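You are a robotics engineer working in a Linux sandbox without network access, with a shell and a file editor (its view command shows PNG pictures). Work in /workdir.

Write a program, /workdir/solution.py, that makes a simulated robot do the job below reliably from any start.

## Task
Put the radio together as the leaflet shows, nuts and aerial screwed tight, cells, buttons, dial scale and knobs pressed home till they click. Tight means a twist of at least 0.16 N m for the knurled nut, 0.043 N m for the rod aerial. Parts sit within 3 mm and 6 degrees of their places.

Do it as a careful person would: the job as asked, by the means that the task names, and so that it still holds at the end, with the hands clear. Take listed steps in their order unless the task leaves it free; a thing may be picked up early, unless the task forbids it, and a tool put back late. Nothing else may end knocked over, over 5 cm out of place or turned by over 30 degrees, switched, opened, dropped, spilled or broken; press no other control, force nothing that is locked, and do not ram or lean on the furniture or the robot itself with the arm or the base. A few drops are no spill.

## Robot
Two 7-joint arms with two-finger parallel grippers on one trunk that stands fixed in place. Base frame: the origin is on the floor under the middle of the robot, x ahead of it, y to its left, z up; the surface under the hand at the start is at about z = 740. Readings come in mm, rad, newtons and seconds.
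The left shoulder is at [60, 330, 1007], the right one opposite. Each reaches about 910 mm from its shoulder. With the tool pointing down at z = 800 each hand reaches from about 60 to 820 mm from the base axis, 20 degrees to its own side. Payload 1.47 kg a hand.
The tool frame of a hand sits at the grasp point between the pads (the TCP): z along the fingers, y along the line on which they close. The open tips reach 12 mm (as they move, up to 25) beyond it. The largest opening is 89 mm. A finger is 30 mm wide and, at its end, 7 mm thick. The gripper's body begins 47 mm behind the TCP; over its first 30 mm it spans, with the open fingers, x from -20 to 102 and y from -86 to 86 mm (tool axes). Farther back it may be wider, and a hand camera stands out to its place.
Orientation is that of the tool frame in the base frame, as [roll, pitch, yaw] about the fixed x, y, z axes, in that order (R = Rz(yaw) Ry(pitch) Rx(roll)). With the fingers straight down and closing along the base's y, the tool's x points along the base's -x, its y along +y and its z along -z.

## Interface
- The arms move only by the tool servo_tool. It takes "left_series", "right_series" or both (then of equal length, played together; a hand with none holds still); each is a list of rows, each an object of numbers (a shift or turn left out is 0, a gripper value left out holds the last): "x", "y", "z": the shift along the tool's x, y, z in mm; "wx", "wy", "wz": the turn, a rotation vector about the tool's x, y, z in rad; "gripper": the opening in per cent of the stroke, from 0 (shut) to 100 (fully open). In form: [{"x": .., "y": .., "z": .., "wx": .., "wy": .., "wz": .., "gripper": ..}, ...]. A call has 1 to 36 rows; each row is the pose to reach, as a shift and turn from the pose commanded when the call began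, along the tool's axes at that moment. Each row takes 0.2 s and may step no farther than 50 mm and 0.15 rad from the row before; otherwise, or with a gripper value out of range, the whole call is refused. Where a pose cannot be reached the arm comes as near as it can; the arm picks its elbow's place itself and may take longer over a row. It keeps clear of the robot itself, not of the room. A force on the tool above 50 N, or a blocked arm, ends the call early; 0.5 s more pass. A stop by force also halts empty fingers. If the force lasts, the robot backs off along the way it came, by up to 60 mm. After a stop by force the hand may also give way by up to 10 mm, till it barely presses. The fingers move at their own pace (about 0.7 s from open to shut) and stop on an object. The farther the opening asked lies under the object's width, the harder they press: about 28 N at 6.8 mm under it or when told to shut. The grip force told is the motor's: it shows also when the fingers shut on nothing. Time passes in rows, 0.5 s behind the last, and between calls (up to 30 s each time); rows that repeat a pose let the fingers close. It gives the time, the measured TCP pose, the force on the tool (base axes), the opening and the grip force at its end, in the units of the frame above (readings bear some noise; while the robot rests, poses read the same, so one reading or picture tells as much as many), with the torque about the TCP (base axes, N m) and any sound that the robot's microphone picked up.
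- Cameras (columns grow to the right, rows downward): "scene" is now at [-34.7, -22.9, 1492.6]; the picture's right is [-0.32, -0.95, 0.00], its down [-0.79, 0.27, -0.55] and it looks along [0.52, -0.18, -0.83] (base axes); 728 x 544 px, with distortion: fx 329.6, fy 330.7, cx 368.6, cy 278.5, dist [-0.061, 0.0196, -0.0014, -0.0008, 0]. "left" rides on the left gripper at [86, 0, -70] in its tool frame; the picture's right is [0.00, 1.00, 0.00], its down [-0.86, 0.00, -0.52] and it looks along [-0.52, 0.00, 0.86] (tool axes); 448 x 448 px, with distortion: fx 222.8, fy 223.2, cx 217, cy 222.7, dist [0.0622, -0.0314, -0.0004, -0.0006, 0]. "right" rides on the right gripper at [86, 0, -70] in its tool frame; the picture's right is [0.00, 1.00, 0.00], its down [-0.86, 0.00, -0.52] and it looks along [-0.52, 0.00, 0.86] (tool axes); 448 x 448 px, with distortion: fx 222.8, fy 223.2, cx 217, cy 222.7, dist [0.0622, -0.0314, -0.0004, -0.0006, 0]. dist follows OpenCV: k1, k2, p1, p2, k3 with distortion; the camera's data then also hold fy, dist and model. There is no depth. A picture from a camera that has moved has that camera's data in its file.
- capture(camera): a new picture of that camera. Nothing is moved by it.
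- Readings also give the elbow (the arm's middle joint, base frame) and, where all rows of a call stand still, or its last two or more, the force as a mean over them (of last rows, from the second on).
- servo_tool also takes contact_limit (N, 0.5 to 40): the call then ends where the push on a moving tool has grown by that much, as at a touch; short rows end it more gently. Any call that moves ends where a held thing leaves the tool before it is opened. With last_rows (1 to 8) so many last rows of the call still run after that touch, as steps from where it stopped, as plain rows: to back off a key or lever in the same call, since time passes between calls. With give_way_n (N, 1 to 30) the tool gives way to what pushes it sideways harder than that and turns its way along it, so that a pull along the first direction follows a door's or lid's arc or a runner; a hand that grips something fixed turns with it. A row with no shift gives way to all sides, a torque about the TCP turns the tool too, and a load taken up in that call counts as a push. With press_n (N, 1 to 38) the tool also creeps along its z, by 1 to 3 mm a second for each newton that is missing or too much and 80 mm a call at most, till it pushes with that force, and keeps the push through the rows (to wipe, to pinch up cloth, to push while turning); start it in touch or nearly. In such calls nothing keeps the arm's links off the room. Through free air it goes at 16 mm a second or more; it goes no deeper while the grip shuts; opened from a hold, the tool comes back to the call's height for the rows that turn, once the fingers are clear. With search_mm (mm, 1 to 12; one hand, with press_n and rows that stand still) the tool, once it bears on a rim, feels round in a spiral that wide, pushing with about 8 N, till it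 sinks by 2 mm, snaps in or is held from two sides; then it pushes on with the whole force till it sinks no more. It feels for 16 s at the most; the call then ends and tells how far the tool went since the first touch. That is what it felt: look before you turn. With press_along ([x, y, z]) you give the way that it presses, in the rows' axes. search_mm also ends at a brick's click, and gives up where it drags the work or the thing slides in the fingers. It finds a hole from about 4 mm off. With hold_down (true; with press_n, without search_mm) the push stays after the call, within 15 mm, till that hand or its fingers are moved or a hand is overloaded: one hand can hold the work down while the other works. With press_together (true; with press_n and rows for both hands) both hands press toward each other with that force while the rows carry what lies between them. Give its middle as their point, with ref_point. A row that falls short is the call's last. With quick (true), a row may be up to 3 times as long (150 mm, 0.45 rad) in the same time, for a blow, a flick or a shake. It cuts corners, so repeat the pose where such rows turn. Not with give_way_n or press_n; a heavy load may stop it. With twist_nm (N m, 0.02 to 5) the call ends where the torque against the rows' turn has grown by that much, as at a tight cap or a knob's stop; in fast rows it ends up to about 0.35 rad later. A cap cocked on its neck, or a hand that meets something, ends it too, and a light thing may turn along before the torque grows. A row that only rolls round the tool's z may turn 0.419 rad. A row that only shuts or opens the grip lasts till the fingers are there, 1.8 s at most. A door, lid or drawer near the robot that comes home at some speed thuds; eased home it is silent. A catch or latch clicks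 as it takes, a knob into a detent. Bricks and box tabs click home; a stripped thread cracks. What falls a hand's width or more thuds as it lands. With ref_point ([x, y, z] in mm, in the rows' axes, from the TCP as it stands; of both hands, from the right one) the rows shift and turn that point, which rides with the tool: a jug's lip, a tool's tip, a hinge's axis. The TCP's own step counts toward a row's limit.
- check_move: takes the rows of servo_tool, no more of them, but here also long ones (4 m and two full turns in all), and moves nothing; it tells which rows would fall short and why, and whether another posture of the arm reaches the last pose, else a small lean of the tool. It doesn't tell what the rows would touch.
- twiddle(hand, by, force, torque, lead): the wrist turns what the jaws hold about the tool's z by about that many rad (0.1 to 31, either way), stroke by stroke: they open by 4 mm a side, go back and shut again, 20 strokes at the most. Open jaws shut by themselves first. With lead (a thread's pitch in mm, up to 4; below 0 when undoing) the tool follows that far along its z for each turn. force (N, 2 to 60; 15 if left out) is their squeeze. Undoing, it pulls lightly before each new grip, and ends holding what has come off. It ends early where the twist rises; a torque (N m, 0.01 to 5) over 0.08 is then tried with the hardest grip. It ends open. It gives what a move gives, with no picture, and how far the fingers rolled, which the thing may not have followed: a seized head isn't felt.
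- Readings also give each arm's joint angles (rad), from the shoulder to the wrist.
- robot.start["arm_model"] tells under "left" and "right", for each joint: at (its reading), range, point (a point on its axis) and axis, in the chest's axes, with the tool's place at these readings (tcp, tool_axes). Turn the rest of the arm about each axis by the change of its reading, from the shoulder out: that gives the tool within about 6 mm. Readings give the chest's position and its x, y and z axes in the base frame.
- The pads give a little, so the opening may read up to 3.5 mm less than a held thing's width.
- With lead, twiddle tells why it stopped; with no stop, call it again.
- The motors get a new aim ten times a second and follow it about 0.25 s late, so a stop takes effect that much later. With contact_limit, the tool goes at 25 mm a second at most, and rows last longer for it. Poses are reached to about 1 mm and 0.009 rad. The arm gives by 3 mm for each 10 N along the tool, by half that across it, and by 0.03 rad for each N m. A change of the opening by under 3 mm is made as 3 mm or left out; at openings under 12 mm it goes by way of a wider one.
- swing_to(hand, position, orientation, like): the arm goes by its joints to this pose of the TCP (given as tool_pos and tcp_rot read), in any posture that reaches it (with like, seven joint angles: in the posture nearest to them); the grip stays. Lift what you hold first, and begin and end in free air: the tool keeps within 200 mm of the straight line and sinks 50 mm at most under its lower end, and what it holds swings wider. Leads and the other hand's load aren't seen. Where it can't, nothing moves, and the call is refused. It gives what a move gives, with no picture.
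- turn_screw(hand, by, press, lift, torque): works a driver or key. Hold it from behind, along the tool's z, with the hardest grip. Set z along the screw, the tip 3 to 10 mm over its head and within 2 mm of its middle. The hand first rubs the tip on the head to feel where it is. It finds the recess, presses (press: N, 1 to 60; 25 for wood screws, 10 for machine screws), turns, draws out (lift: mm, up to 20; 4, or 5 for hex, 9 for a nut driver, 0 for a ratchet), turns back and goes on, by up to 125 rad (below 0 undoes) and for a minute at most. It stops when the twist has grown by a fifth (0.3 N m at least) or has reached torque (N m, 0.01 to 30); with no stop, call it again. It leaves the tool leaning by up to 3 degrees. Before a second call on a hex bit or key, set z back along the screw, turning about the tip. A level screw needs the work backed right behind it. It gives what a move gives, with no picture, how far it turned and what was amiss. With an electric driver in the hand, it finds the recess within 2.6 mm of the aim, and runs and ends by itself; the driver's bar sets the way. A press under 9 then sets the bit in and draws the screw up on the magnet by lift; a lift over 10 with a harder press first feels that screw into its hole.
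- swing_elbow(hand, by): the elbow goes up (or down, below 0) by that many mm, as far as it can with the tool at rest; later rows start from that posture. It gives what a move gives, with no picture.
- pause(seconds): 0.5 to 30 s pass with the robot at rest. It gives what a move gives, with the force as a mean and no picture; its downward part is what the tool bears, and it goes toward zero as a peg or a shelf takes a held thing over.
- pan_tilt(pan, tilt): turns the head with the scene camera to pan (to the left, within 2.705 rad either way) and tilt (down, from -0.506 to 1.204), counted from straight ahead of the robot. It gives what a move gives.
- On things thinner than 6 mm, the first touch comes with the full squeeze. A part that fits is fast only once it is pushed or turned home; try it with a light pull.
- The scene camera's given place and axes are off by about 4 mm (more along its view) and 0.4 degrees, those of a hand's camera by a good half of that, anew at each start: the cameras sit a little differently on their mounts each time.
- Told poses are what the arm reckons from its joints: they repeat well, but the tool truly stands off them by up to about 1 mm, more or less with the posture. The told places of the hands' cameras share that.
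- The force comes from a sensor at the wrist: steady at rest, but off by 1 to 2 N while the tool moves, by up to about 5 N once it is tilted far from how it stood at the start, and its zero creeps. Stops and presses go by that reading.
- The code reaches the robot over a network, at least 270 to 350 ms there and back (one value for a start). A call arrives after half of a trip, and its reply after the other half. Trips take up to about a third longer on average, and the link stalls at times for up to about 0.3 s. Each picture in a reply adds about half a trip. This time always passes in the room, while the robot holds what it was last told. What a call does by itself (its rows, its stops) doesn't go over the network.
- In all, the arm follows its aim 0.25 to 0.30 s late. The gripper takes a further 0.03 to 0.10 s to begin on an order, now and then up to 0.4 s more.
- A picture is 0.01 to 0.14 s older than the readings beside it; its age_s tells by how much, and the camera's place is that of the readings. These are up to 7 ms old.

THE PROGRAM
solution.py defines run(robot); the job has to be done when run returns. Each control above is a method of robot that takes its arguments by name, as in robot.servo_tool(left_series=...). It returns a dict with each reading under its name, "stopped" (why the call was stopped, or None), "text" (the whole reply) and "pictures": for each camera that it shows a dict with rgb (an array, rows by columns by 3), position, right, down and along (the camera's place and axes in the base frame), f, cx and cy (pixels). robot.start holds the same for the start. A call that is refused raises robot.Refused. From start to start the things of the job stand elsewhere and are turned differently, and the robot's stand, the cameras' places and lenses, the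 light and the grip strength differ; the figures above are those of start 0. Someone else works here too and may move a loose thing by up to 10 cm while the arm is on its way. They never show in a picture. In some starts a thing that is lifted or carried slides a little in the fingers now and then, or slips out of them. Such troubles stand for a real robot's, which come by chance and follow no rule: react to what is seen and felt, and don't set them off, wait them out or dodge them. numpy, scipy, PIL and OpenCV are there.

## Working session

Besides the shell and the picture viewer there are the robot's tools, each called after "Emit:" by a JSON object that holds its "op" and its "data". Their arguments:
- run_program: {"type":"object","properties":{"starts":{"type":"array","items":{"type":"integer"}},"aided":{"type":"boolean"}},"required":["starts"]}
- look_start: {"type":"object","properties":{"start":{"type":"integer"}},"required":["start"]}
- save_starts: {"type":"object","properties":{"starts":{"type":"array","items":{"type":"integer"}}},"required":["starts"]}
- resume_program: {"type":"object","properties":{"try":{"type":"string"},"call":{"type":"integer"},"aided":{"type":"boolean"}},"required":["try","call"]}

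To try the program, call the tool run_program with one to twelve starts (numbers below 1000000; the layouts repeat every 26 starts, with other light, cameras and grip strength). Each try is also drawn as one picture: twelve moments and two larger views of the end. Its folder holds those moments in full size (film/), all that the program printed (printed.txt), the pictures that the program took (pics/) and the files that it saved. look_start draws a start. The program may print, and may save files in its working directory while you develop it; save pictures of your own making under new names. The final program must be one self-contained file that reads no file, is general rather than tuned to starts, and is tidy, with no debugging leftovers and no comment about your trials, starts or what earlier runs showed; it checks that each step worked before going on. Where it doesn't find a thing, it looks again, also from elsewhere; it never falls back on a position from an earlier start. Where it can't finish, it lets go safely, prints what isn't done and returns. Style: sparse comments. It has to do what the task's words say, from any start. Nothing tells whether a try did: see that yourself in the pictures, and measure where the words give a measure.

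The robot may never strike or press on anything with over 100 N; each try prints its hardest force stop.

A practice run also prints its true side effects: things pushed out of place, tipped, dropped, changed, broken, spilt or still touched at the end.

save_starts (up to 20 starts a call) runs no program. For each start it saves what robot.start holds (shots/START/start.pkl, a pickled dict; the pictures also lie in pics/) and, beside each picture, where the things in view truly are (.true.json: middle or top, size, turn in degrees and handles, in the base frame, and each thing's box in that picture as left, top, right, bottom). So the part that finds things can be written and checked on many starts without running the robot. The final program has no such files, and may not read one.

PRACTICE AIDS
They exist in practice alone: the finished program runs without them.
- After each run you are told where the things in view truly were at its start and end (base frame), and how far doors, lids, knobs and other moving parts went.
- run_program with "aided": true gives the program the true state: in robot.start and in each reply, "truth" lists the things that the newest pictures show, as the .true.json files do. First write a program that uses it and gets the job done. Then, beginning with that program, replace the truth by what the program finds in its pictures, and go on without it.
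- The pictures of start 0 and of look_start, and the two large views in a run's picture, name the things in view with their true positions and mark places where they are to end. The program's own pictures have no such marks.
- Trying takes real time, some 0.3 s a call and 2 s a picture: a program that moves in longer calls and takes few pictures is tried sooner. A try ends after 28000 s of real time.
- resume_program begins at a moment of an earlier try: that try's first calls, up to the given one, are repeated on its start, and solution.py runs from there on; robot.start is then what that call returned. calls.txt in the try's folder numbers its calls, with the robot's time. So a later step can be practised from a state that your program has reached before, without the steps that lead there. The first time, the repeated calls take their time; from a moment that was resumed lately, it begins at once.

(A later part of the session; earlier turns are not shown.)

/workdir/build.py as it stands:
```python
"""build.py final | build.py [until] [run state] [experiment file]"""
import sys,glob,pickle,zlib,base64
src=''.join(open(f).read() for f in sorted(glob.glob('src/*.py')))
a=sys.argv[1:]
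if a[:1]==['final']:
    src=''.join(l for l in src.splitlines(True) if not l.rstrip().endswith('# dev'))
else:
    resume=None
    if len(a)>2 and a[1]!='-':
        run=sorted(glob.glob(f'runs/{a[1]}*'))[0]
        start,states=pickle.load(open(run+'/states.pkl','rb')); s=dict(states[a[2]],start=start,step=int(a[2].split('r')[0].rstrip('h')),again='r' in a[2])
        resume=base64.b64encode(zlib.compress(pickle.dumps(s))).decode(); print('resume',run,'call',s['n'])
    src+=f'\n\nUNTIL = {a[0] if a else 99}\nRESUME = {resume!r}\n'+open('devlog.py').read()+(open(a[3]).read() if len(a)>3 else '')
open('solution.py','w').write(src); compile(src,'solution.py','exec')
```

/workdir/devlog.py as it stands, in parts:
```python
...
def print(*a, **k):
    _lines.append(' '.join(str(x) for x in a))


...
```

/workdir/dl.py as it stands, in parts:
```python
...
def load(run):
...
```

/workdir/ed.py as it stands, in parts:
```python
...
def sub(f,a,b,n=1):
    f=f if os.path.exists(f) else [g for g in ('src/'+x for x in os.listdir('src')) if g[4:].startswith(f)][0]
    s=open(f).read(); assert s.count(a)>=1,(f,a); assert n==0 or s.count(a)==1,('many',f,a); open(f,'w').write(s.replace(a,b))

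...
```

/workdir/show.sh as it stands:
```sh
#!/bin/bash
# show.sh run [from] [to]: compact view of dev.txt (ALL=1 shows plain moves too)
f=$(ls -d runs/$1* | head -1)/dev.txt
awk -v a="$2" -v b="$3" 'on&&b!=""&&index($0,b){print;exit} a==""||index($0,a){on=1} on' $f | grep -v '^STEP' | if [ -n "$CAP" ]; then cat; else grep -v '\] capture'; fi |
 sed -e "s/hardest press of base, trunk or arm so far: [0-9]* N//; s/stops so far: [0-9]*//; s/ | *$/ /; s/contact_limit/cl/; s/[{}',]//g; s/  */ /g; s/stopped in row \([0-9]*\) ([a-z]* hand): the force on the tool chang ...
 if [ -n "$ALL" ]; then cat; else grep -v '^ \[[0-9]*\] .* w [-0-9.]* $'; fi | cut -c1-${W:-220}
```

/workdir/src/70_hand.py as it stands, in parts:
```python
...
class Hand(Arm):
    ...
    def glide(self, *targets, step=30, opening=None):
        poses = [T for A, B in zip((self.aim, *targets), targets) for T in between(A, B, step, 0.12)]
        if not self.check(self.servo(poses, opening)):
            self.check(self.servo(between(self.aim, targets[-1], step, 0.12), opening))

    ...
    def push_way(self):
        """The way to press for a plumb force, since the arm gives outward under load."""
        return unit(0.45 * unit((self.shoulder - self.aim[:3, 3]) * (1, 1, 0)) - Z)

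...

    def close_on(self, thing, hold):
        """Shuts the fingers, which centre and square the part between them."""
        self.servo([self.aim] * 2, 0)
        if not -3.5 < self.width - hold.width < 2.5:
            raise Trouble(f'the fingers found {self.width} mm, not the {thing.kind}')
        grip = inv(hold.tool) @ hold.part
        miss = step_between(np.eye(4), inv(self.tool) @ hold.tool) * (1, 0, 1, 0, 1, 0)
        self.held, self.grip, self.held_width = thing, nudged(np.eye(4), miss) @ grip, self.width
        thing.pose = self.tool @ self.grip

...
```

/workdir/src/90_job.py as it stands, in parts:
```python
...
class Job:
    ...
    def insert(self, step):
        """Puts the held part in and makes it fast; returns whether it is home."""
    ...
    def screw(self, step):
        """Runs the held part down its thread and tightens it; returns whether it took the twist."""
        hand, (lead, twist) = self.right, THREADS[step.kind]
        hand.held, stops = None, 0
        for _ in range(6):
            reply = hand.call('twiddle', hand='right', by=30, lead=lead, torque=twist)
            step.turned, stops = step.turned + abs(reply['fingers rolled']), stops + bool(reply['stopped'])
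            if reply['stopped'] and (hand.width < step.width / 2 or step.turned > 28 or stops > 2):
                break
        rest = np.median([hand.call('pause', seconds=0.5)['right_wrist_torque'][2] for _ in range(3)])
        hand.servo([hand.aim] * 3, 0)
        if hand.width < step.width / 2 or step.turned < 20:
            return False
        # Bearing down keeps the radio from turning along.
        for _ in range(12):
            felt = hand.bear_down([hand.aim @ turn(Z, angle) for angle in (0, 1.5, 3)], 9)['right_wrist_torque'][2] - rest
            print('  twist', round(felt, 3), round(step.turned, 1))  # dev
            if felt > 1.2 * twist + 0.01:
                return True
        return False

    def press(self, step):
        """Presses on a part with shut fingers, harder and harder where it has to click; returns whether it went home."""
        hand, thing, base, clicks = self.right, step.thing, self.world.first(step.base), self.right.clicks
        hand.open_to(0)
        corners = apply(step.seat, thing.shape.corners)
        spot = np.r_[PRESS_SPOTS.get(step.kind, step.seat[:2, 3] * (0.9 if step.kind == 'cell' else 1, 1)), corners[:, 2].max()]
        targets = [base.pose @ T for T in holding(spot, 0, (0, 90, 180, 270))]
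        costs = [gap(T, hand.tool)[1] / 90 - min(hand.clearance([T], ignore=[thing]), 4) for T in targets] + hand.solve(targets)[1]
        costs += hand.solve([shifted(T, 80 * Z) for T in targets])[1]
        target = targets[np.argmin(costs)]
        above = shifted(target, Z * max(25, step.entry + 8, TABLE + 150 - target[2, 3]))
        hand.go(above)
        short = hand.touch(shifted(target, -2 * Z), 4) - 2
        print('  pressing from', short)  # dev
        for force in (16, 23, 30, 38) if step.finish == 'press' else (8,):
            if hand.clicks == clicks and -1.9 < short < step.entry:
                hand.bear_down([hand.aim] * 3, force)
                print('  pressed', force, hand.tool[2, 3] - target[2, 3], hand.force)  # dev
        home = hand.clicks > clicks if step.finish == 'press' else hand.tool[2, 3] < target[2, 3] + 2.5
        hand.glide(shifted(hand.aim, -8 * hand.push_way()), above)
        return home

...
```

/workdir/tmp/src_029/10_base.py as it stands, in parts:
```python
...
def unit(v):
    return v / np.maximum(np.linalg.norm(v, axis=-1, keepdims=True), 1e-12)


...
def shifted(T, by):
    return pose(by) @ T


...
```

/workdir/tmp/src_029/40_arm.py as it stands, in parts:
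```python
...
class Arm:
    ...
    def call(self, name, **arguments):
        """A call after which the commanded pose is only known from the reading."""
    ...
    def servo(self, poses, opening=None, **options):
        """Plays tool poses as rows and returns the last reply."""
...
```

```bash
cd /workdir && cat devlog.py && ALL=1 W=260 ./show.sh 031_start51 | tail -60; ls tmp | head -80
```

```text
# ================================================================ development harness
import pickle as _pickle, time as _time, traceback as _tb, base64 as _b64, zlib as _zlib
np.set_printoptions(precision=2, suppress=True, linewidth=200)
_say, _lines = print, []


def print(*a, **k):
    _lines.append(' '.join(str(x) for x in a))


_KNOWN = ('clock', 'left_', 'right_', 'chest ', 'head pan')


class _Log:
    def __init__(s, robot, start, n):
        s._r, s.start, s.Refused, s.log, s.n, s.last = robot, start, robot.Refused, [], n, dict(robot.start)

    def __getattr__(s, name):
        def call(**k):
            t = _time.time(); s.n += 1
            try:
                r = getattr(s._r, name)(**k)
            except s.Refused as e:
                s.log.append((name, k, 'refused: ' + str(e), 0, s.n)); print(f'    [{s.n}] {name} REFUSED {e}'); raise
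            q = {a: b for a, b in r.items() if a != 'pictures'}
            things = [(th.kind, th.pose, th.mounted) for th in JOB.world.things] if name == 'capture' and JOB else None
            q['pictures'] = {c: {**{a: (cv2.imencode('.png', b)[1] if a == 'rgb' else b) for a, b in p.items()}, 'things': things, 'mount': getattr(JOB, c).mount if JOB and c != 'scene' else None} for c, p in r.get('pictures', {}).items()}
            s.log.append((name, k, q, _time.time() - t, s.n))
            if name == 'capture':
                print(f'    [{s.n}] capture', k['camera'])
            else:
                s.last.update(q)
                side = k.get('hand') or ('left' if 'left_series' in k else 'right')
                rows = k.get(side + '_series', [])
                extra = ' | '.join(l for l in r['text'].split('\n') if not l.startswith(_KNOWN) and 'joints allow' not in l)
                opts = {a: b for a, b in k.items() if a not in ('left_series', 'right_series', 'hand', 'position', 'orientation', 'like', 'press_along')}
                print(f'    [{s.n}] {r["clock"]} {name[:5]} {side[0]} {len(rows) or ""}', opts or '', f'g{rows[0]["gripper"] * .888:.0f}' if rows and 'gripper' in rows[0] else '',
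                      r[side + '_tool_pos'], 'F', r[side + '_force'], 'w', r[side + '_gripper_width'], extra)
            return r
        return call


def _state(job):
    things = job.world.things
    return dict(n=LOG.n, table=job.world.table, things=[(t.kind, t.pose, t.mounted, t.quality) for t in things], steps=[s.thing and things.index(s.thing) for s in job.steps],
                hands={h.side: dict(mount=h.mount, cast=h.cast, eyes=h.eyes[-40:], aim=h.aim, grip=h.grip, held_width=h.held_width, held=h.held and things.index(h.held)) for h in (job.left, job.right)},
                last={a: b for a, b in LOG.last.items() if a not in ('pictures', 'truth')})


JOB, STATES, _init, _do, _place, _run = None, {}, Job.__init__, Job.do, Job.place, run


def _new_init(self, robot):
    global JOB
    _init(self, robot); JOB = self


class _Stop(BaseException):
    pass


def _new_do(self, step):
    k = self.steps.index(step)
    STATES[str(k)] = _state(self)
    if k >= UNTIL:
        raise _Stop
    print(f'=== {k} {step.kind} at call {LOG.n}')
    return _do(self, step)


def _new_place(self, step):
    STATES.setdefault(f'{self.steps.index(step)}h', _state(self))
    return _place(self, step)


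RECORDS, _look, _locate, _load, _radio = [], Hand.look, Job.locate, Job.sight_load, Job.sight_radio


def _new_look(self, target=None):
    view = _look(self, target); view.n = LOG.n
    return view


def _record(how, thing, views):
    RECORDS.append((how, JOB.world.things.index(thing), [v.n for v in views], [(t.kind, t.pose, t.mounted) for t in JOB.world.things]))


def _new_locate(self, thing, views, *a, **k):
    r = _locate(self, thing, views, *a, **k)
    if r: _record('locate', thing, views)
    return r


def _new_load(self, hand, view):
    r = _load(self, hand, view); _record('load', hand.held, [view])
    return r


def _new_radio(self, base, views):
    r = _radio(self, base, views); _record('radio', base, views)
    return r


def _new_recover(self, step, attempt):
    STATES[f'{self.steps.index(step)}r{attempt}'] = _state(self)
    return _recover(self, step, attempt)


def _new_inspect(self, step):
    try:
        return _inspect(self, step)
    finally:
        RECORDS.append(('inspect', JOB.world.things.index(step.thing), [LOG.n], [(t.kind, t.pose, t.mounted) for t in JOB.world.things]))


_recover, Job.recover, _inspect, Job.inspect = Job.recover, _new_recover, Job.inspect, _new_inspect
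Hand.look, Job.locate, Job.sight_load, Job.sight_radio = _new_look, _new_locate, _new_load, _new_radio
Job.__init__, Job.do, Job.place = _new_init, _new_do, _new_place


def run(robot):
    global LOG
    t = _time.time(); c = _time.process_time()
    saved = RESUME and _pickle.loads(_zlib.decompress(_b64.b64decode(RESUME)))
    LOG = _Log(robot, {**saved['start'], **saved['last']} if saved else robot.start, saved['n'] if saved else 0)
    try:
        if saved:
            LOG.last = dict(LOG.start); LOG.start = saved['start']
            job = Job(LOG); things = job.world.things; job.world.table = saved.get('table', np.round(saved['things'][0][1][:2, 3] + (36, -263)))
            for th, (_, T, m, q) in zip(things, saved['things']):
                th.pose, th.mounted, th.quality = (None if T is None else pose(T[:3, 3], rot(rotvec(T[:3, :3])))), m, q
            if job.world.first('cabinet').mounted: job.world.close_up() if job.world.first('cabinet').pose is not None and not job.world.first('panel').mounted else setattr(job.world.first('chassis'), 'shape', shape_of('case'))
            for s, k in zip(job.steps, saved['steps']):
                s.thing = None if k is None else things[k]
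            for s in job.steps:
                s.thing = s.thing or next(t for t in things if t.kind == s.kind and all(t is not o.thing for o in job.steps))
            for h in (job.left, job.right):
                h.__dict__.update(saved['hands'][h.side]); h.held = None if h.held is None else things[h.held]; h.read(saved['last'])
            if 'experiment' in globals():
                experiment(job)
            else:
                if saved['again']: job.recover(job.steps[saved['step']], 1)
                for step in job.steps[saved['step']:]:
                    job.do(step)
                job.withdraw()
        else:
            _run(LOG)
    except _Stop:
        pass
    except Exception:
        print('\n'.join(l for l in _tb.format_exc().split('\n')[-14:] if '^^' not in l)); _say(_tb.format_exc()[-120:])
    finally:
        open('dev.txt', 'w').write('\n'.join(_lines) + '\n')
        _say(sum(s.done for s in JOB.steps), 'done;', ' / '.join(l[:70] for l in _lines if ': the ' in l[:20] or l.startswith('Not'))[:400], '; real', round(_time.time() - t), 'cpu', round(_time.process_time() - c), 'MB', __import__('resource').getrusage(0).ru_maxrss // 1024, 'calls', LOG.n, 'in calls', round(sum(l[3] for l in LOG.log)))
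        for k in range(0, len(LOG.log) + 1, 400):
            _pickle.dump(({a: b for a, b in LOG.start.items() if a != 'pictures'}, LOG.log[k:k + 400]), open(f'log{k // 400 or ""}.pkl', 'wb'))
        _pickle.dump(RECORDS, open('records.pkl', 'wb'))
        _pickle.dump(({a: b for a, b in LOG.start.items() if a != 'pictures'}, STATES), open('states.pkl', 'wb'))
 [702] 1494.2 swing r [561.5 -237.7 930.3] F [-0.5 -0.5 -0.7] w 27.6 
 [703] 1495.4 servo r 1 [562.0 -237.0 895.3] F [-0.2 -0.2 -0.2] w 27.6 
 [704] 1497.0 servo r 3 cl: 4 [562.2 -237.3 884.2] F [0.0 -0.4 -0.2] w 27.6 
 load kept 0.44 [-0.07 -0.07 -0.06 -0.2 0.14 -0.]
 radio 0.66 [0.05 0.18 -0.14 -0.89]
 [706] 1499.0 servo r 2 [562.5 -237.0 880.8] F [-0.1 -0.5 -0.4] w 27.6 
 [707] 1500.1 servo r 1 [561.2 -236.9 880.9] F [0.0 -0.5 -0.3] w 27.6 
 at entry 0 0 [0.25 0.66 -0.32 -1.56 1.05 -1.55]
 [708] 1502.2 servo r 6 cl: 5 [561.5 -237.0 870.3] F [-0.2 -0.4 2.3] w 27.6 
 down -0.9 [0.09 0.31 -0.92 -1.56 1.05 -1.55] [-0.2 -0.4 2.3]
 [709] 1503.7 servo r 2 g32 [561.7 -237.0 869.4] F [-0.2 -0.2 -0.2] w 31.6 
 [710] 1505.2 servo r 3 [561.4 -237.9 899.4] F [-0.1 -0.6 -0.5] w 31.6 
 [711] 1506.7 servo r 1 g0 [561.5 -237.5 899.4] F [-0.1 -0.4 -0.3] w 0.0 
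 [712] 1509.7 servo r 4 [443.4 -258.7 959.2] F [-0.3 -0.2 -0.1] w 0.0 
 [713] 1512.7 swing r [558.5 -237.2 959.9] F [-0.3 -0.6 -0.3] w 0.0 
 [714] 1514.0 servo r 2 [558.1 -237.9 903.5] F [-0.3 -0.3 -0.1] w 0.0 
 [715] 1516.3 servo r 6 cl: 4 [558.6 -237.6 880.5] F [0.0 -0.3 0.6] w 0.0 TOUCH 6
 [716] 1517.7 servo r 1 cl: 4 [559.0 -237.5 880.5] F [-0.4 -0.4 0.4] w 0.0 TOUCH 1
 pressing from 1.5224006508520915
 [717] 1519.2 servo r 3 press_n: 16 [558.2 -237.6 880.1] F [0.7 -0.9 14.7] w 0.0 
 pressed 16 1.1224006508521143 [0.7 -0.9 14.7]
 [718] 1520.7 servo r 3 press_n: 23 [557.9 -237.8 879.1] F [4.2 0.0 20.2] w 0.0 heard: snap
 pressed 23 0.12240065085211427 [4.2 0. 20.2]
 [719] 1522.0 servo r 2 [551.0 -238.4 887.3] F [0.0 -0.4 -0.6] w 0.0 
=== 19 aerial at call 719
 [720] 1523.6 servo r 1 g30 [551.3 -238.4 887.4] F [0.0 -0.5 -0.4] w 30.0 
 [721] 1525.1 servo r 2 [551.3 -238.6 930.5] F [0.1 -0.2 -0.6] w 30.0 
 [722] 1527.7 swing r [584.2 -179.4 934.9] F [-0.3 -0.3 -0.6] w 30.0 
 [724] 1530.0 servo r 3 [653.9 -150.5 910.3] F [-0.1 -0.3 0.2] w 30.0 
 locate aerial True 0.56 [657.2 -149.86 802.3] moved [-0.67 -0.79 0.] tilt 0.0 
 [726] 1532.5 servo r 1 g27 [656.9 -150.1 890.5] F [-0.1 -0.2 -0.5] w 26.8 
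 [727] 1536.2 servo r 14 cl: 5 [657.3 -149.9 822.4] F [-0.2 -0.2 -0.1] w 26.8 
 [728] 1537.8 servo r 2 g0 [657.2 -150.0 822.4] F [-0.2 -0.3 -0.1] w 8.8 
 [729] 1539.3 servo r 3 [656.3 -150.2 860.9] F [-0.2 -0.5 -1.5] w 8.8 
 [730] 1541.5 servo r 4 [656.4 -150.6 990.0] F [-0.1 -0.2 -0.3] w 8.8 
 [731] 1543.7 swing r [502.9 -258.4 989.9] F [0.3 -0.2 -0.6] w 8.8 
 [732] 1545.0 servo r 2 [503.2 -258.1 944.0] F [0.0 -0.2 0.0] w 8.8 
 load kept 0.31 [-0.11 -0.14 -0.11 -1.02 0.14 -0.01]
 radio searched 0.73
 radio 0.73 [-4.29 -1.3 0.56 19.5]
 [734] 1547.3 servo r 1 [497.5 -259.3 939.0] F [-0.2 -0.3 -0.5] w 8.8 
 [735] 1548.8 servo r 3 cl: 4 [497.0 -259.6 928.1] F [0.0 -0.4 -0.7] w 8.8 
 load kept 0.42 [-0.25 -0.03 -0.24 0.71 0.38 -0.01]
 radio 0.75 [0.17 -0.18 -0.08 0.14]
 [737] 1550.8 servo r 2 [498.3 -260.2 924.8] F [-0.3 -0.4 -0.7] w 8.8 
 at entry 0 0 [-0.22 -0.32 -0.28 -0.34 3.39 0.25]
 [738] 1552.7 servo r 4 cl: 5 [497.8 -259.8 918.7] F [0.2 -0.2 -0.1] w 8.8 TOUCH 4
 down -0.7 [0.25 0.14 -0.68 -0.34 2.39 0.25] [0.2 -0.2 -0.1]
 [739] 1621.8 twidd r by: 30 lead: 0.8 torque: 0.043 [497.7 -261.1 915.2] F [0.0 -0.3 -0.1] w 14.4 fingers rolled: 21.468 | strokes: 8
 [740] 1693.0 twidd r by: 30 lead: 0.8 torque: 0.043 [498.6 -260.2 912.7] F [0.1 -0.6 -0.2] w 14.8 fingers rolled: 15.778 | strokes: 8 | stopped: the twist at the wrist rose to the torque asked for
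 [741] 1694.5 pause r seconds: 0.5 [498.6 -260.2 912.7] F [0.1 -0.5 -0.2] w 14.8 
 [742] 1695.8 pause r seconds: 0.5 [498.6 -260.2 912.7] F [0.1 -0.6 -0.3] w 14.8 
 [743] 1697.2 pause r seconds: 0.5 [498.6 -260.2 912.7] F [0.1 -0.6 -0.3] w 14.8 
 [744] 1698.8 servo r 3 g0 [498.6 -260.2 912.7] F [0.2 -0.4 -0.3] w 8.8 
 [745] 1700.4 servo r 3 press_n: 9 [498.4 -260.2 912.6] F [-0.6 -1.1 10.3] w 8.8 
 twist 0.08 37.2
 [746] 1702.2 servo r 2 g14 [498.4 -260.2 912.6] F [0.2 -0.5 -0.3] w 13.6 
 [747] 1703.7 servo r 3 [495.3 -260.8 936.2] F [0.2 -0.5 -0.4] w 13.6 
 [748] 1705.5 servo r 3 [495.1 -260.5 1020.0] F [0.2 -0.6 -0.4] w 13.6 
 [749] 1708.4 swing r [330.7 -639.3 1060.0] F [0.0 -0.5 -0.3] w 13.6 
a.png
b.png
ba_006_start0.pkl
ba_007_start0.pkl
c.png
ch.pkl
colours.pkl
dead
drop.py
e.py
l0.png
l1.png
l2.png
low.pkl
o1
o2
press.pkl
q.py
src_026
src_027
src_028
src_029
world_0.pkl
world_1.pkl
world_10.pkl
world_11.pkl
world_12.pkl
world_14.pkl
world_15.pkl
world_16.pkl
world_17.pkl
world_18.pkl
world_19.pkl
world_2.pkl
world_21.pkl
world_22.pkl
world_23.pkl
world_24.pkl
world_25.pkl
world_3.pkl
world_4.pkl
world_40.pkl
world_41.pkl
world_44.pkl
world_46.pkl
world_5.pkl
world_51.pkl
world_6.pkl
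world_7.pkl
world_8.pkl
world_9.pkl
x.py
```

```bash
cd /workdir && cat ed.py && cat > tmp/e.py <<'EOF'
import sys; sys.path.insert(0,'/workdir')
from ed import *
sub('src/70_hand.py', "unit(0.45 * unit(", "unit(0.4 * unit(")
sub('src/70_hand.py', """    def close_on(self, thing, hold):""", """    def ease_off(self):
        \"\"\"Takes back a push, which outlasts its call.\"\"\"
        for _ in range(4):
            if self.force[2] > 2.5:
                self.servo([shifted(self.aim, -(0.55 * self.force[2] + 1) * self.push_way())])

    def close_on(self, thing, hold):""")
sub('src/90_job.py', """            if felt > 1.2 * twist + 0.01:
                return True
        return False
""", """            if tight := felt > 1.2 * twist + 0.01:
                break
        hand.ease_off()
        return tight
""")
sub('src/90_job.py', """        hand.glide(shifted(hand.aim, -8 * hand.push_way()), above)
""", """        hand.ease_off()
        hand.glide(shifted(hand.aim, 8 * Z), above)
""")
EOF
python3 tmp/e.py; grep -n "ease_off" src/*.py; python3 - <<'EOF'
import pickle
for r in ('029_start43','029_start51'):
    s,st=pickle.load(open(f'/workdir/runs/{r}/states.pkl','rb')); print(r,{k:v['n'] for k,v in st.items()})
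EOF
head -5 runs/031_start51/dev.txt
```

```text
import os
def sub(f,a,b,n=1):
    f=f if os.path.exists(f) else [g for g in ('src/'+x for x in os.listdir('src')) if g[4:].startswith(f)][0]
    s=open(f).read(); assert s.count(a)>=1,(f,a); assert n==0 or s.count(a)==1,('many',f,a); open(f,'w').write(s.replace(a,b))

def block(f,start,end,new):
    f=[g for g in ('src/'+x for x in os.listdir('src')) if g[4:].startswith(f)][0]
    s=open(f).read(); a=s.index(start); b=s.index(end,a+1) if end else len(s); open(f,'w').write(s[:a]+new+s[b:])
src/70_hand.py:227:    def ease_off(self):
src/90_job.py:482:        hand.ease_off()
src/90_job.py:504:        hand.ease_off()
029_start43 {'0': 35, '0h': 45, '1': 57, '1h': 88, '2': 98, '2h': 109, '3': 123, '3h': 136, '4': 150, '4h': 161, '5': 191, '5h': 202, '6': 231, '6h': 243, '7': 262, '7h': 273, '8': 285, '8h': 296, '9': 307, '9h': 318, '10': 331, '10h': 342, '10r1': 379, '10r2': 388, '10r3': 465, '10r4': 518, '10r5': 558, '10r6': 607, '10r7': 646, '10r8': 695, '10r9': 734, '10r10': 787, '10r11': 832}
029_start51 {'0': 55, '0h': 86, '1': 97, '1h': 128, '2': 139, '2h': 150, '3': 165, '3h': 180, '4': 193, '4h': 203, '5': 220, '5h': 231, '6': 248, '6h': 259, '7': 276, '7h': 287, '8': 298, '8h': 309, '9': 321, '9h': 332, '9r1': 334, '10': 361, '10h': 372, '11': 384, '11h': 395, '12': 417, '12h': 446, '13': 468, '13h': 479, '14': 496, '14h': 530, '15': 548, '15h': 559, '16': 575, '16h': 586, '17': 645, '17h': 658, '18': 676, '18h': 687, '19': 706, '19h': 715}
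    [646] 1399.4 servo r 1  g0 [566.3, -298.1, 895.7] F [0.0, -0.5, 0.1] w 0.0 
    [647] 1400.5 servo r 1   [569.4, -296.4, 901.8] F [-0.6, -0.7, -0.1] w 0.0 
    [648] 1402.8 servo r 6 {'contact_limit': 4}  [569.6, -296.6, 877.7] F [-0.2, -0.7, 0.9] w 0.0 stopped in row 6 (right hand): the force on the tool changed by as much as was asked; the commanded pose now lies on the row's line, as far along as the tool got
    [649] 1404.2 servo r 1 {'contact_limit': 4}  [569.8, -296.5, 877.8] F [-0.3, -0.5, 0.3] w 0.0 stopped in row 1 (right hand): the force on the tool changed by as much as was asked; the commanded pose now lies on the row's line, as far along as the tool got
  pressing from 1.4181227011627016
```

```bash
cd /workdir && python3 build.py 99 029_start43 10r1
```

```text
resume runs/029_start43 call 379
```

Emit:
{"op": "resume_program", "data": {"try": "029_start43", "call": 379, "aided": true}}

```text
start 43: the program ran to its end; ended at 1315 s after 374 calls; force stops 0; side effects: ra handle is still touched; picture: runs/032_start43/film.png
truly, at the start (base frame, mm): radio chassis middle [357.0, -366.0, 796.0], turned -8.0 degrees; transformer middle [406.0, -64.0, 751.0], turned -4.0 degrees; square speaker middle [703.0, 40.0, 756.0], turned -169.0 degrees; amplifier board middle [662.0, -23.0, 783.0], turned -88.0 degrees; tuner board middle [666.0, -99.0, 778.0], turned -88.0 degrees; ferrite rod middle [496.0, 29.0, 754.0], turned 178.0 degrees; radio cabinet middle [638.0, -618.0, 784.0], turned 81.0 degrees; control panel middle [392.0, -533.0, 750.0], turned -142.0 degrees; carrying handle middle [640.0, -388.0, 758.0], turned 171.0 degrees; radio cell middle [521.0, -205.0, 757.0], turned 110.0 degrees; radio cell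 middle [556.0, 197.0, 753.0], turned -8.0 degrees; radio cell middle [491.0, -305.0, 753.0], turned -122.0 degrees; knurled nut middle [374.0, -267.0, 746.0], turned 128.0 degrees; knurled nut middle [457.0, -125.0, 750.0], turned 47.0 degrees; red band button middle [519.0, -363.0, 746.0], turned -41.0 degrees; yellow band button middle [716.0, -143.0, 748.0], turned -88.0 degrees
truly, at the end (base frame, mm): radio chassis middle [360.0, -366.0, 796.0], turned -7.0 degrees; radio cabinet middle [365.0, -375.0, 805.0], turned -1.0 degrees; control panel middle [356.0, -388.0, 853.0], turned -1.0 degrees; carrying handle middle [356.0, -406.0, 1016.0], turned -90.0 degrees; radio cell middle [417.0, -324.0, 761.0], turned -94.0 degrees; knurled nut middle [374.0, -267.0, 746.0], turned 128.0 degrees; knurled nut middle [457.0, -124.0, 750.0], turned 48.0 degrees; red band button middle [519.0, -363.0, 746.0], turned -41.0 degrees; yellow band button middle [716.0, -143.0, 748.0], turned -88.0 degrees; blue band button middle [651.0, 140.0, 746.0], turned -169.0 degrees; volume knob middle [363.0, -194.0, 748.0], turned -44.0 degrees; tuning knob middle [288.0, -249.0, 748.0], turned -89.0 degrees; dial scale middle [543.0, -56.0, 758.0], turned -88.0 degrees; rod aerial middle [671.0, -160.0, 802.0], turned -88.0 degrees; battery carton middle [455.0, 518.0, 748.0], turned -95.0 degrees; brown return box right front ear middle [438.0, 615.0, 741.0], turned to -0.0 degrees (shut 90.0, open 0.0)
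truly, parts that move: brown return box right front ear turns from 90 (shut) to 0 (open) degrees: -0 at the start, -0 to -0 on the way, -0 at the end
in persist
    raise Trouble(f'the {step.kind} could not be fitted')
<run_path>.Trouble: the handle could not be fitted

0 done; handle: the fingers found 7.2 mm, not the handle / handle: the fingers found 0.0 mm, not the handle / handle: the radio is not where it was / handle: the radio is not where it was / handle: the radio is not where it was / handle: the radio is not where it was / handle: the radio is not where it was / handle: the radio is not where it was / handle: the radio is not where it was / handle: the radio  ; real 671 cpu 101 MB 311 calls 753 in calls 567
```

```bash
cd /workdir && ALL=1 W=200 ./show.sh 032_start43 | head -120
```

```text
 [380] 655.9 servo r 3 [355.5 -367.7 1090.4] F [-0.5 0.0 0.2] w 0.0 
 locate handle False
 [382] 661.0 swing r [359.3 -362.0 1021.4] F [-0.2 0.5 0.7] w 0.0 
 locate handle False
 [384] 667.4 swing r [350.7 -364.3 1021.7] F [-0.7 0.1 0.3] w 0.0 
 locate handle False
 [386] 676.5 swing r [459.6 -160.0 989.6] F [-1.0 0.3 0.1] w 0.0 
 [388] 679.0 swing r [529.7 -159.7 970.1] F [-0.5 0.1 0.0] w 0.0 
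 [390] 681.6 swing r [680.0 -400.5 969.3] F [-0.5 0.4 0.3] w 0.0 
 [392] 684.1 swing r [459.1 -399.8 990.5] F [-0.8 0.3 0.8] w 0.0 
 [394] 686.9 servo r 7 [460.1 -640.6 989.8] F [-0.5 0.4 0.9] w 0.0 
 [396] 689.1 swing r [550.0 -639.7 969.5] F [-0.9 0.6 0.4] w 0.0 
 [398] 691.4 swing r [620.3 -520.3 979.8] F [-0.3 -0.1 0.7] w 0.0 
 [400] 694.5 servo r 8 [619.7 -260.7 980.3] F [-0.1 0.0 0.7] w 0.0 
 [402] 697.0 swing r [328.8 -640.2 1059.6] F [-0.6 0.2 0.4] w 0.0 
 [403] 698.8 swing l [459.9 199.0 990.1] F [0.3 -0.1 0.2] w 41.6 
 [405] 701.3 swing l [570.1 199.5 970.0] F [0.6 0.4 0.4] w 41.6 
 [407] 703.8 swing l [680.0 -19.8 969.8] F [0.5 0.6 0.1] w 41.6 
 [409] 705.9 swing l [459.5 -20.6 990.7] F [0.3 0.3 0.2] w 41.6 
 [411] 712.7 swing l [299.7 430.5 1059.9] F [0.6 0.2 0.1] w 41.6 
 [412] 715.3 swing r [568.0 -409.9 1011.2] F [-0.5 0.3 1.1] w 0.0 
 [413] 717.1 swing r [582.1 -40.6 930.6] F [-0.4 0.7 0.1] w 0.0 
 locate handle False
 [415] 720.4 swing r [519.0 -75.9 918.0] F [-0.5 0.4 0.7] w 0.0 
 locate handle False
 [417] 723.2 swing r [465.9 -107.0 873.8] F [-0.6 0.3 0.4] w 0.0 
 locate handle False
 [419] 727.1 swing r [361.6 -367.4 1021.8] F [-0.7 0.2 0.6] w 0.0 
 locate handle True 0.49 [347.39 -417.86 865.72] moved [-8.59 -50.53 17.37] tilt 16.9 
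=== 10 handle at call 420
 [421] 731.0 servo r 1 g34 [362.0 -367.1 1021.4] F [-0.6 0.3 0.8] w 34.0 
 [422] 732.7 swing r [260.3 -391.4 960.1] F [-0.5 0.7 1.0] w 34.0 
 [424] 735.5 servo r 3 [337.7 -396.3 944.4] F [-0.5 0.6 0.4] w 34.0 
 locate handle True 0.38 [348.08 -416.65 865.83] moved [0.69 1.21 0.12] tilt 18.7 
 [426] 741.3 servo r 1 g34 [343.8 -398.4 925.5] F [-0.5 0.5 0.5] w 34.0 
 [427] 743.3 servo r 6 cl: 5 [344.2 -406.1 898.9] F [-0.4 0.2 0.7] w 34.0 
 [428] 745.0 servo r 2 g0 [344.2 -406.1 899.0] F [-0.6 0.5 0.5] w 7.2 
 [429] 746.5 servo r 1 g34 [344.2 -406.0 899.0] F [-0.7 0.3 0.6] w 34.0 
 [430] 747.5 servo r 1 [343.8 -397.6 925.5] F [-1.0 0.1 0.7] w 34.0 
handle: the fingers found 7.2 mm not the handle
 [431] 749.8 servo r 3 [354.1 -416.5 922.9] F [-0.5 -0.3 0.8] w 34.0 
 locate handle False
 [433] 753.4 servo r 2 [353.6 -416.5 960.4] F [-0.5 0.4 0.4] w 34.0 
 [434] 757.4 swing r [412.3 -527.4 959.7] F [-0.9 -0.2 0.8] w 34.0 
 [435] 758.9 servo r 3 [411.6 -527.6 865.8] F [-0.5 0.0 0.4] w 34.0 
 locate handle False
 [437] 763.4 servo r 1 [411.5 -527.3 869.7] F [-0.7 -0.1 0.5] w 34.0 
 [438] 766.1 swing r [284.5 -528.0 870.2] F [-0.9 0.0 0.4] w 34.0 
 [439] 767.2 servo r 1 [284.4 -528.2 866.2] F [-0.7 0.3 0.6] w 34.0 
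 locate handle False
 [441] 774.2 servo r 4 [284.8 -528.8 989.4] F [-1.1 0.3 0.6] w 34.0 
 [442] 779.3 swing r [460.1 -97.6 990.1] F [-0.4 0.2 0.5] w 34.0 
 [444] 781.6 swing r [530.2 -98.6 969.9] F [-1.2 0.5 0.7] w 34.0 
 [446] 784.5 swing r [680.3 -338.5 970.2] F [-0.6 0.5 0.7] w 34.0 
 [448] 786.9 swing r [460.3 -338.2 990.1] F [-0.4 0.4 0.4] w 34.0 
 [450] 789.9 swing r [461.0 -576.3 989.6] F [-0.7 0.3 0.6] w 34.0 
 [452] 792.9 swing r [549.6 -578.2 970.4] F [-0.5 0.7 0.4] w 34.0 
 [454] 795.3 swing r [620.2 -458.4 980.6] F [-0.7 0.9 0.5] w 34.0 
 [456] 798.3 servo r 8 [620.3 -198.7 980.0] F [-0.2 0.8 0.4] w 34.0 
 [458] 800.9 swing r [328.5 -641.1 1059.8] F [-0.5 0.4 0.4] w 34.0 
 [459] 802.7 swing l [460.4 199.3 989.8] F [0.3 -0.5 -0.2] w 41.6 
 [461] 805.2 swing l [570.1 200.7 970.0] F [0.3 0.0 0.0] w 41.6 
 [463] 807.7 swing l [680.6 -19.4 970.0] F [0.8 0.0 -0.3] w 41.6 
 [465] 809.8 swing l [459.8 -19.5 989.9] F [0.6 -0.3 -0.1] w 41.6 
 [467] 814.0 swing l [299.5 430.2 1060.2] F [0.6 -0.5 0.0] w 41.6 
 [468] 816.7 swing r [567.1 -410.7 1010.0] F [-0.3 0.5 0.4] w 34.0 
 [469] 818.4 swing r [582.6 -40.1 931.1] F [-0.1 0.5 0.9] w 34.0 
 locate handle False
 [471] 821.8 swing r [519.3 -77.1 917.5] F [-0.6 0.1 0.6] w 34.0 
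 locate handle False
 [473] 824.5 swing r [465.7 -107.3 874.1] F [-0.7 0.4 0.6] w 34.0 
 locate handle False
 [475] 828.4 swing r [362.6 -368.1 1022.0] F [-0.6 0.4 0.9] w 34.0 
 locate handle True 0.37 [343.36 -399.04 864.72] moved [-12.61 -31.71 16.37] tilt 90.0 BARE
 fetch handle 
 [477] 832.5 servo r 1 g30 [362.0 -367.5 1021.4] F [-0.3 0.4 1.0] w 30.0 
 [478] 834.0 servo r 3 [333.9 -382.7 955.7] F [-0.7 0.5 0.2] w 30.0 
 [480] 836.1 servo r 3 [409.4 -384.2 931.0] F [-0.7 0.5 0.4] w 30.0 
 locate handle True 0.39 [343.11 -398.8 865.37] moved [-0.25 0.24 0.65] tilt 90.0 BARE
 [482] 841.4 servo r 1 g22 [413.7 -384.0 911.3] F [-0.7 0.5 0.3] w 22.0 
 [483] 843.9 servo r 6 cl: 5 [414.2 -383.9 885.5] F [-0.6 0.0 1.5] w 22.0 TOUCH 6
 [484] 845.3 servo r 2 g0 [413.9 -383.7 886.2] F [0.3 0.5 2.8] w 4.0 
 [485] 846.4 servo r 1 [413.5 -383.8 888.8] F [-0.7 0.9 -0.1] w 4.0 
 pull 0.4
 [486] 847.9 servo r 3 [413.0 -383.9 926.0] F [-0.3 0.7 0.6] w 4.0 
 [487] 851.2 swing r [383.6 48.7 870.0] F [-0.7 0.4 0.1] w 4.0 
 [488] 852.7 servo r 3 [383.3 48.5 798.4] F [-0.5 0.8 -0.1] w 4.0 
 [489] 854.5 servo r 1 [382.6 49.1 783.1] F [-0.7 0.9 0.1] w 4.0 
 [490] 857.0 servo r 8 cl: 2.5 [382.9 49.4 768.5] F [-0.4 0.7 0.9] w 4.0 
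 [491] 858.4 servo r 2 g20 [382.8 49.2 767.4] F [-0.3 0.7 0.2] w 20.0 
 [492] 860.0 servo r 4 [382.9 49.3 881.7] F [-0.7 0.8 0.6] w 20.0 
 [493] 861.4 servo l 1 g30 [299.9 429.7 1060.2] F [0.4 -0.4 0.0] w 29.6 
 [494] 863.6 swing r [524.2 -328.7 975.8] F [-0.1 0.7 0.4] w 20.0 
 [495] 865.9 swing r [329.8 -640.4 1060.2] F [-0.8 0.4 0.5] w 20.0 
 [496] 868.6 swing l [312.7 8.4 870.1] F [0.5 -0.1 -0.1] w 29.6 
 [497] 869.6 servo l 1 [313.1 9.0 839.5] F [0.7 -0.3 -0.3] w 29.6 
 [499] 871.6 servo l 3 [378.8 46.6 814.4] F [0.7 -0.6 0.2] w 29.6 
 locate handle False
 locate handle False
 [501] 874.4 servo l 5 [335.5 -0.0 923.4] F [0.5 -0.2 -0.1] w 29.6 
 locate handle True 0.48 [327.82 -2.54 756.08] moved [-2.18 -2.54 6.08] tilt 103.9 
 [503] 879.4 swing l [460.7 66.6 869.7] F [0.6 -0.3 0.3] w 29.6 
 [504] 880.5 servo l 1 [461.6 65.9 851.5] F [0.5 -0.1 -0.4] w 29.6 
 [506] 882.4 servo l 3 [392.9 34.0 827.1] F [0.4 -0.6 -0.1] w 29.6 
 locate handle True 0.4 [328.23 4.09 762.55] moved [0.41 6.62 6.47] tilt 105.7 
 [508] 884.7 servo l 1 g22 [387.3 38.6 808.9] F [0.9 -0.6 -0.2] w 21.6 
 [509] 887.1 servo l 8 cl: 5 [382.6 48.1 772.9] F [0.4 -0.4 0.2] w 21.6 
 [510] 888.6 servo l 2 g0 [382.9 47.4 774.0] F [-0.1 -0.4 2.7] w 5.2 
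 [511] 890.1 servo l 3 [387.2 38.1 811.6] F [0.6 -0.3 -0.3] w 4.0 
 meet 0.8395871748041666 [471.48 26.53 949.58] [0.75 -0.43 -0.5] [-0.5 -0.87 0.] [-0.43 0.25 -0.87 0.66 0.75 -0.11]
 [512] 891.6 servo l 2 [386.8 38.2 869.7] F [0.6 0.2 -0.8] w 4.0 
 [513] 894.7 swing l [472.1 26.7 949.7] F [1.1 0.3 0.0] w 4.0 
 [514] 895.9 servo r 1 g34 [330.1 -640.2 1060.4] F [-1.0 0.7 0.7] w 34.0 
 [515] 898.3 swing r [443.2 -125.8 1062.1] F [-1.0 0.3 0.5] w 34.0 
 [517] 900.4 servo r 3 [483.0 -63.7 1032.2] F [-0.7 0.6 0.4] w 34.0 
 [519] 902.2 pause r seconds: 0.5 [482.7 -64.2 1032.0] F [-0.4 0.4 0.4] w 34.0 
 passed 0.12848532243867297 [0.34 -3.41 5.84 59.61 21.1 135.7]
 [520] 903.5 servo r 2 [481.3 -58.6 1018.3] F [-0.7 0.3 0.4] w 34.0 
 [521] 905.6 servo r 6 cl: 5 [468.9 -51.9 995.5] F [0.5 -1.2 2.9] w 34.0 
 [522] 907.3 servo r 2 g0 [468.0 -51.8 994.3] F [-0.6 0.4 0.4] w 0.0 
```

View /workdir/runs/032_start43/film.png

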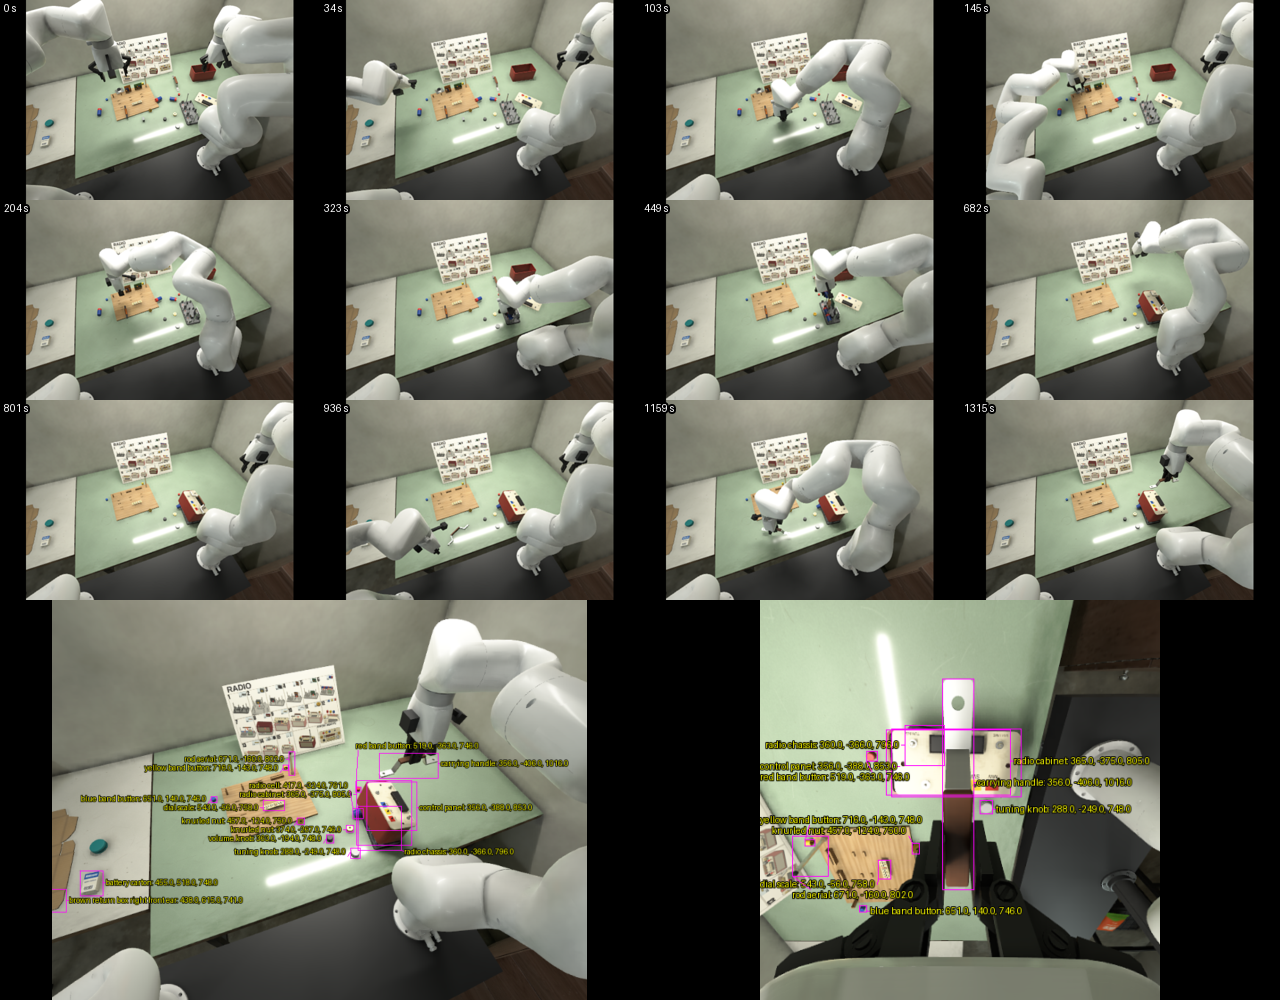

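View /workdir/runs/029_start43/film.png

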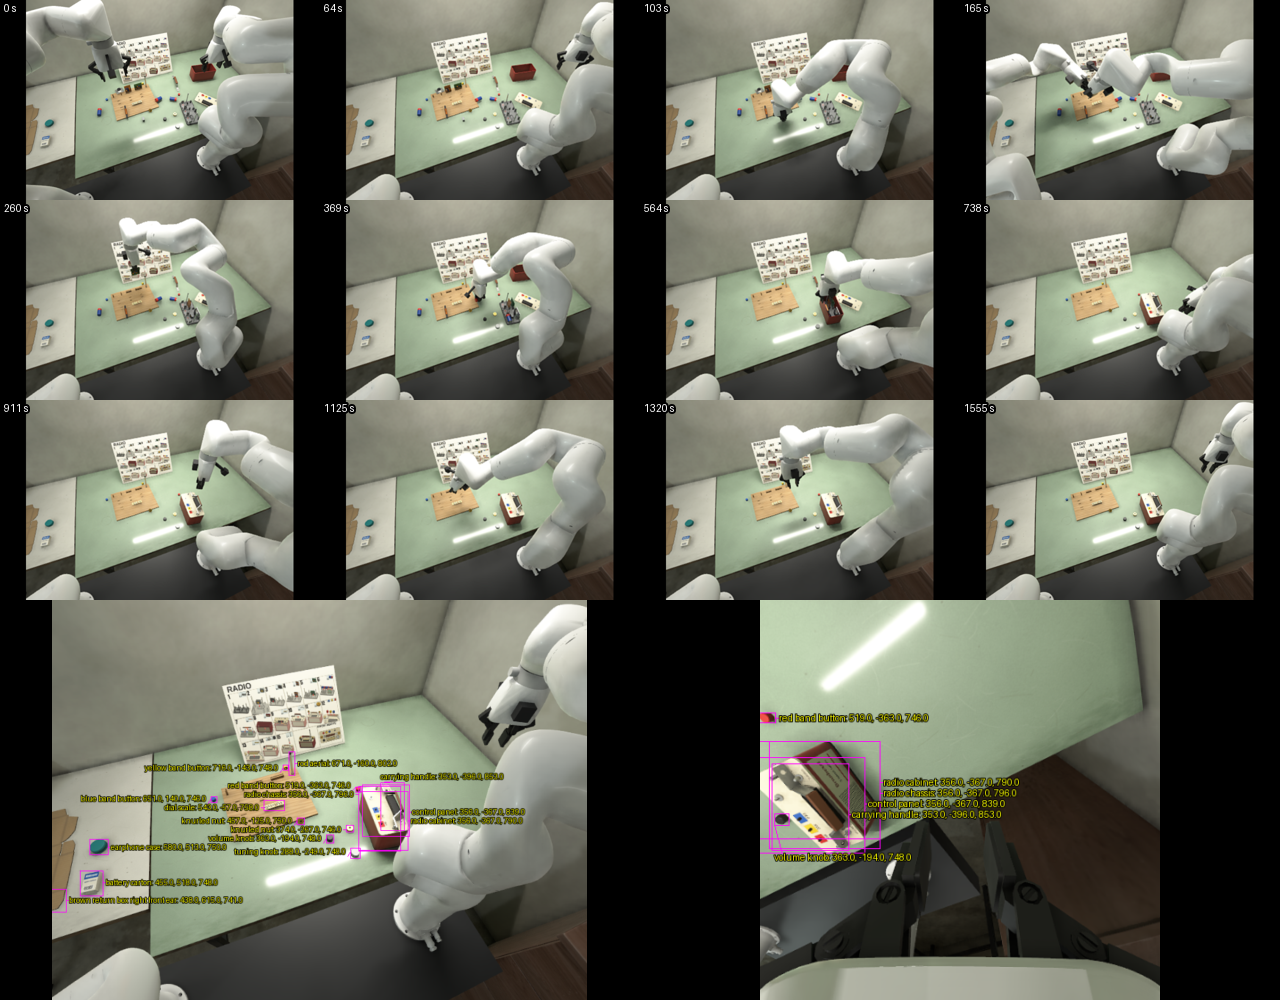

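```bash
cd /workdir && ls runs/032_start43 runs/029_start43 | head -50; sed -n '1,3p;370,382p' runs/032_start43/calls.txt | cut -c1-200;  sed -n '370,382p' runs/029_start43/calls.txt | cut -c1-200
```

```text
runs/029_start43:
calls.txt
dev.txt
film
film.png
log.pkl
log1.pkl
log2.pkl
pics
printed.txt
records.pkl
solution.py
states.pkl

runs/032_start43:
calls.txt
dev.txt
film
film.png
log.pkl
pics
printed.txt
records.pkl
solution.py
states.pkl
1 3.9 s swing_to
2 7.4 s swing_to
3 7.7 s capture
370 642.7 s servo_tool
371 644.8 s servo_tool
372 646.2 s servo_tool
373 647.5 s servo_tool
374 647.8 s capture
375 649.5 s servo_tool
376 649.8 s capture
377 652.0 s servo_tool
378 652.2 s capture
379 654.0 s servo_tool
380 655.9 s servo_tool
381 656.2 s capture
382 661.0 s swing_to
370 655.6 s servo_tool
371 657.7 s servo_tool
372 659.1 s servo_tool
373 660.6 s servo_tool
374 660.9 s capture
375 662.7 s servo_tool
376 663.0 s capture
377 665.2 s servo_tool
378 665.5 s capture
379 667.2 s servo_tool
380 667.5 s capture
381 671.1 s swing_to
382 671.4 s capture
```

```bash
cd /workdir && python3 build.py && cp -r src tmp/src_033 && df -h . | tail -1
```

```text
/dev/vda        252G  4.2G   77G   6% /
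```

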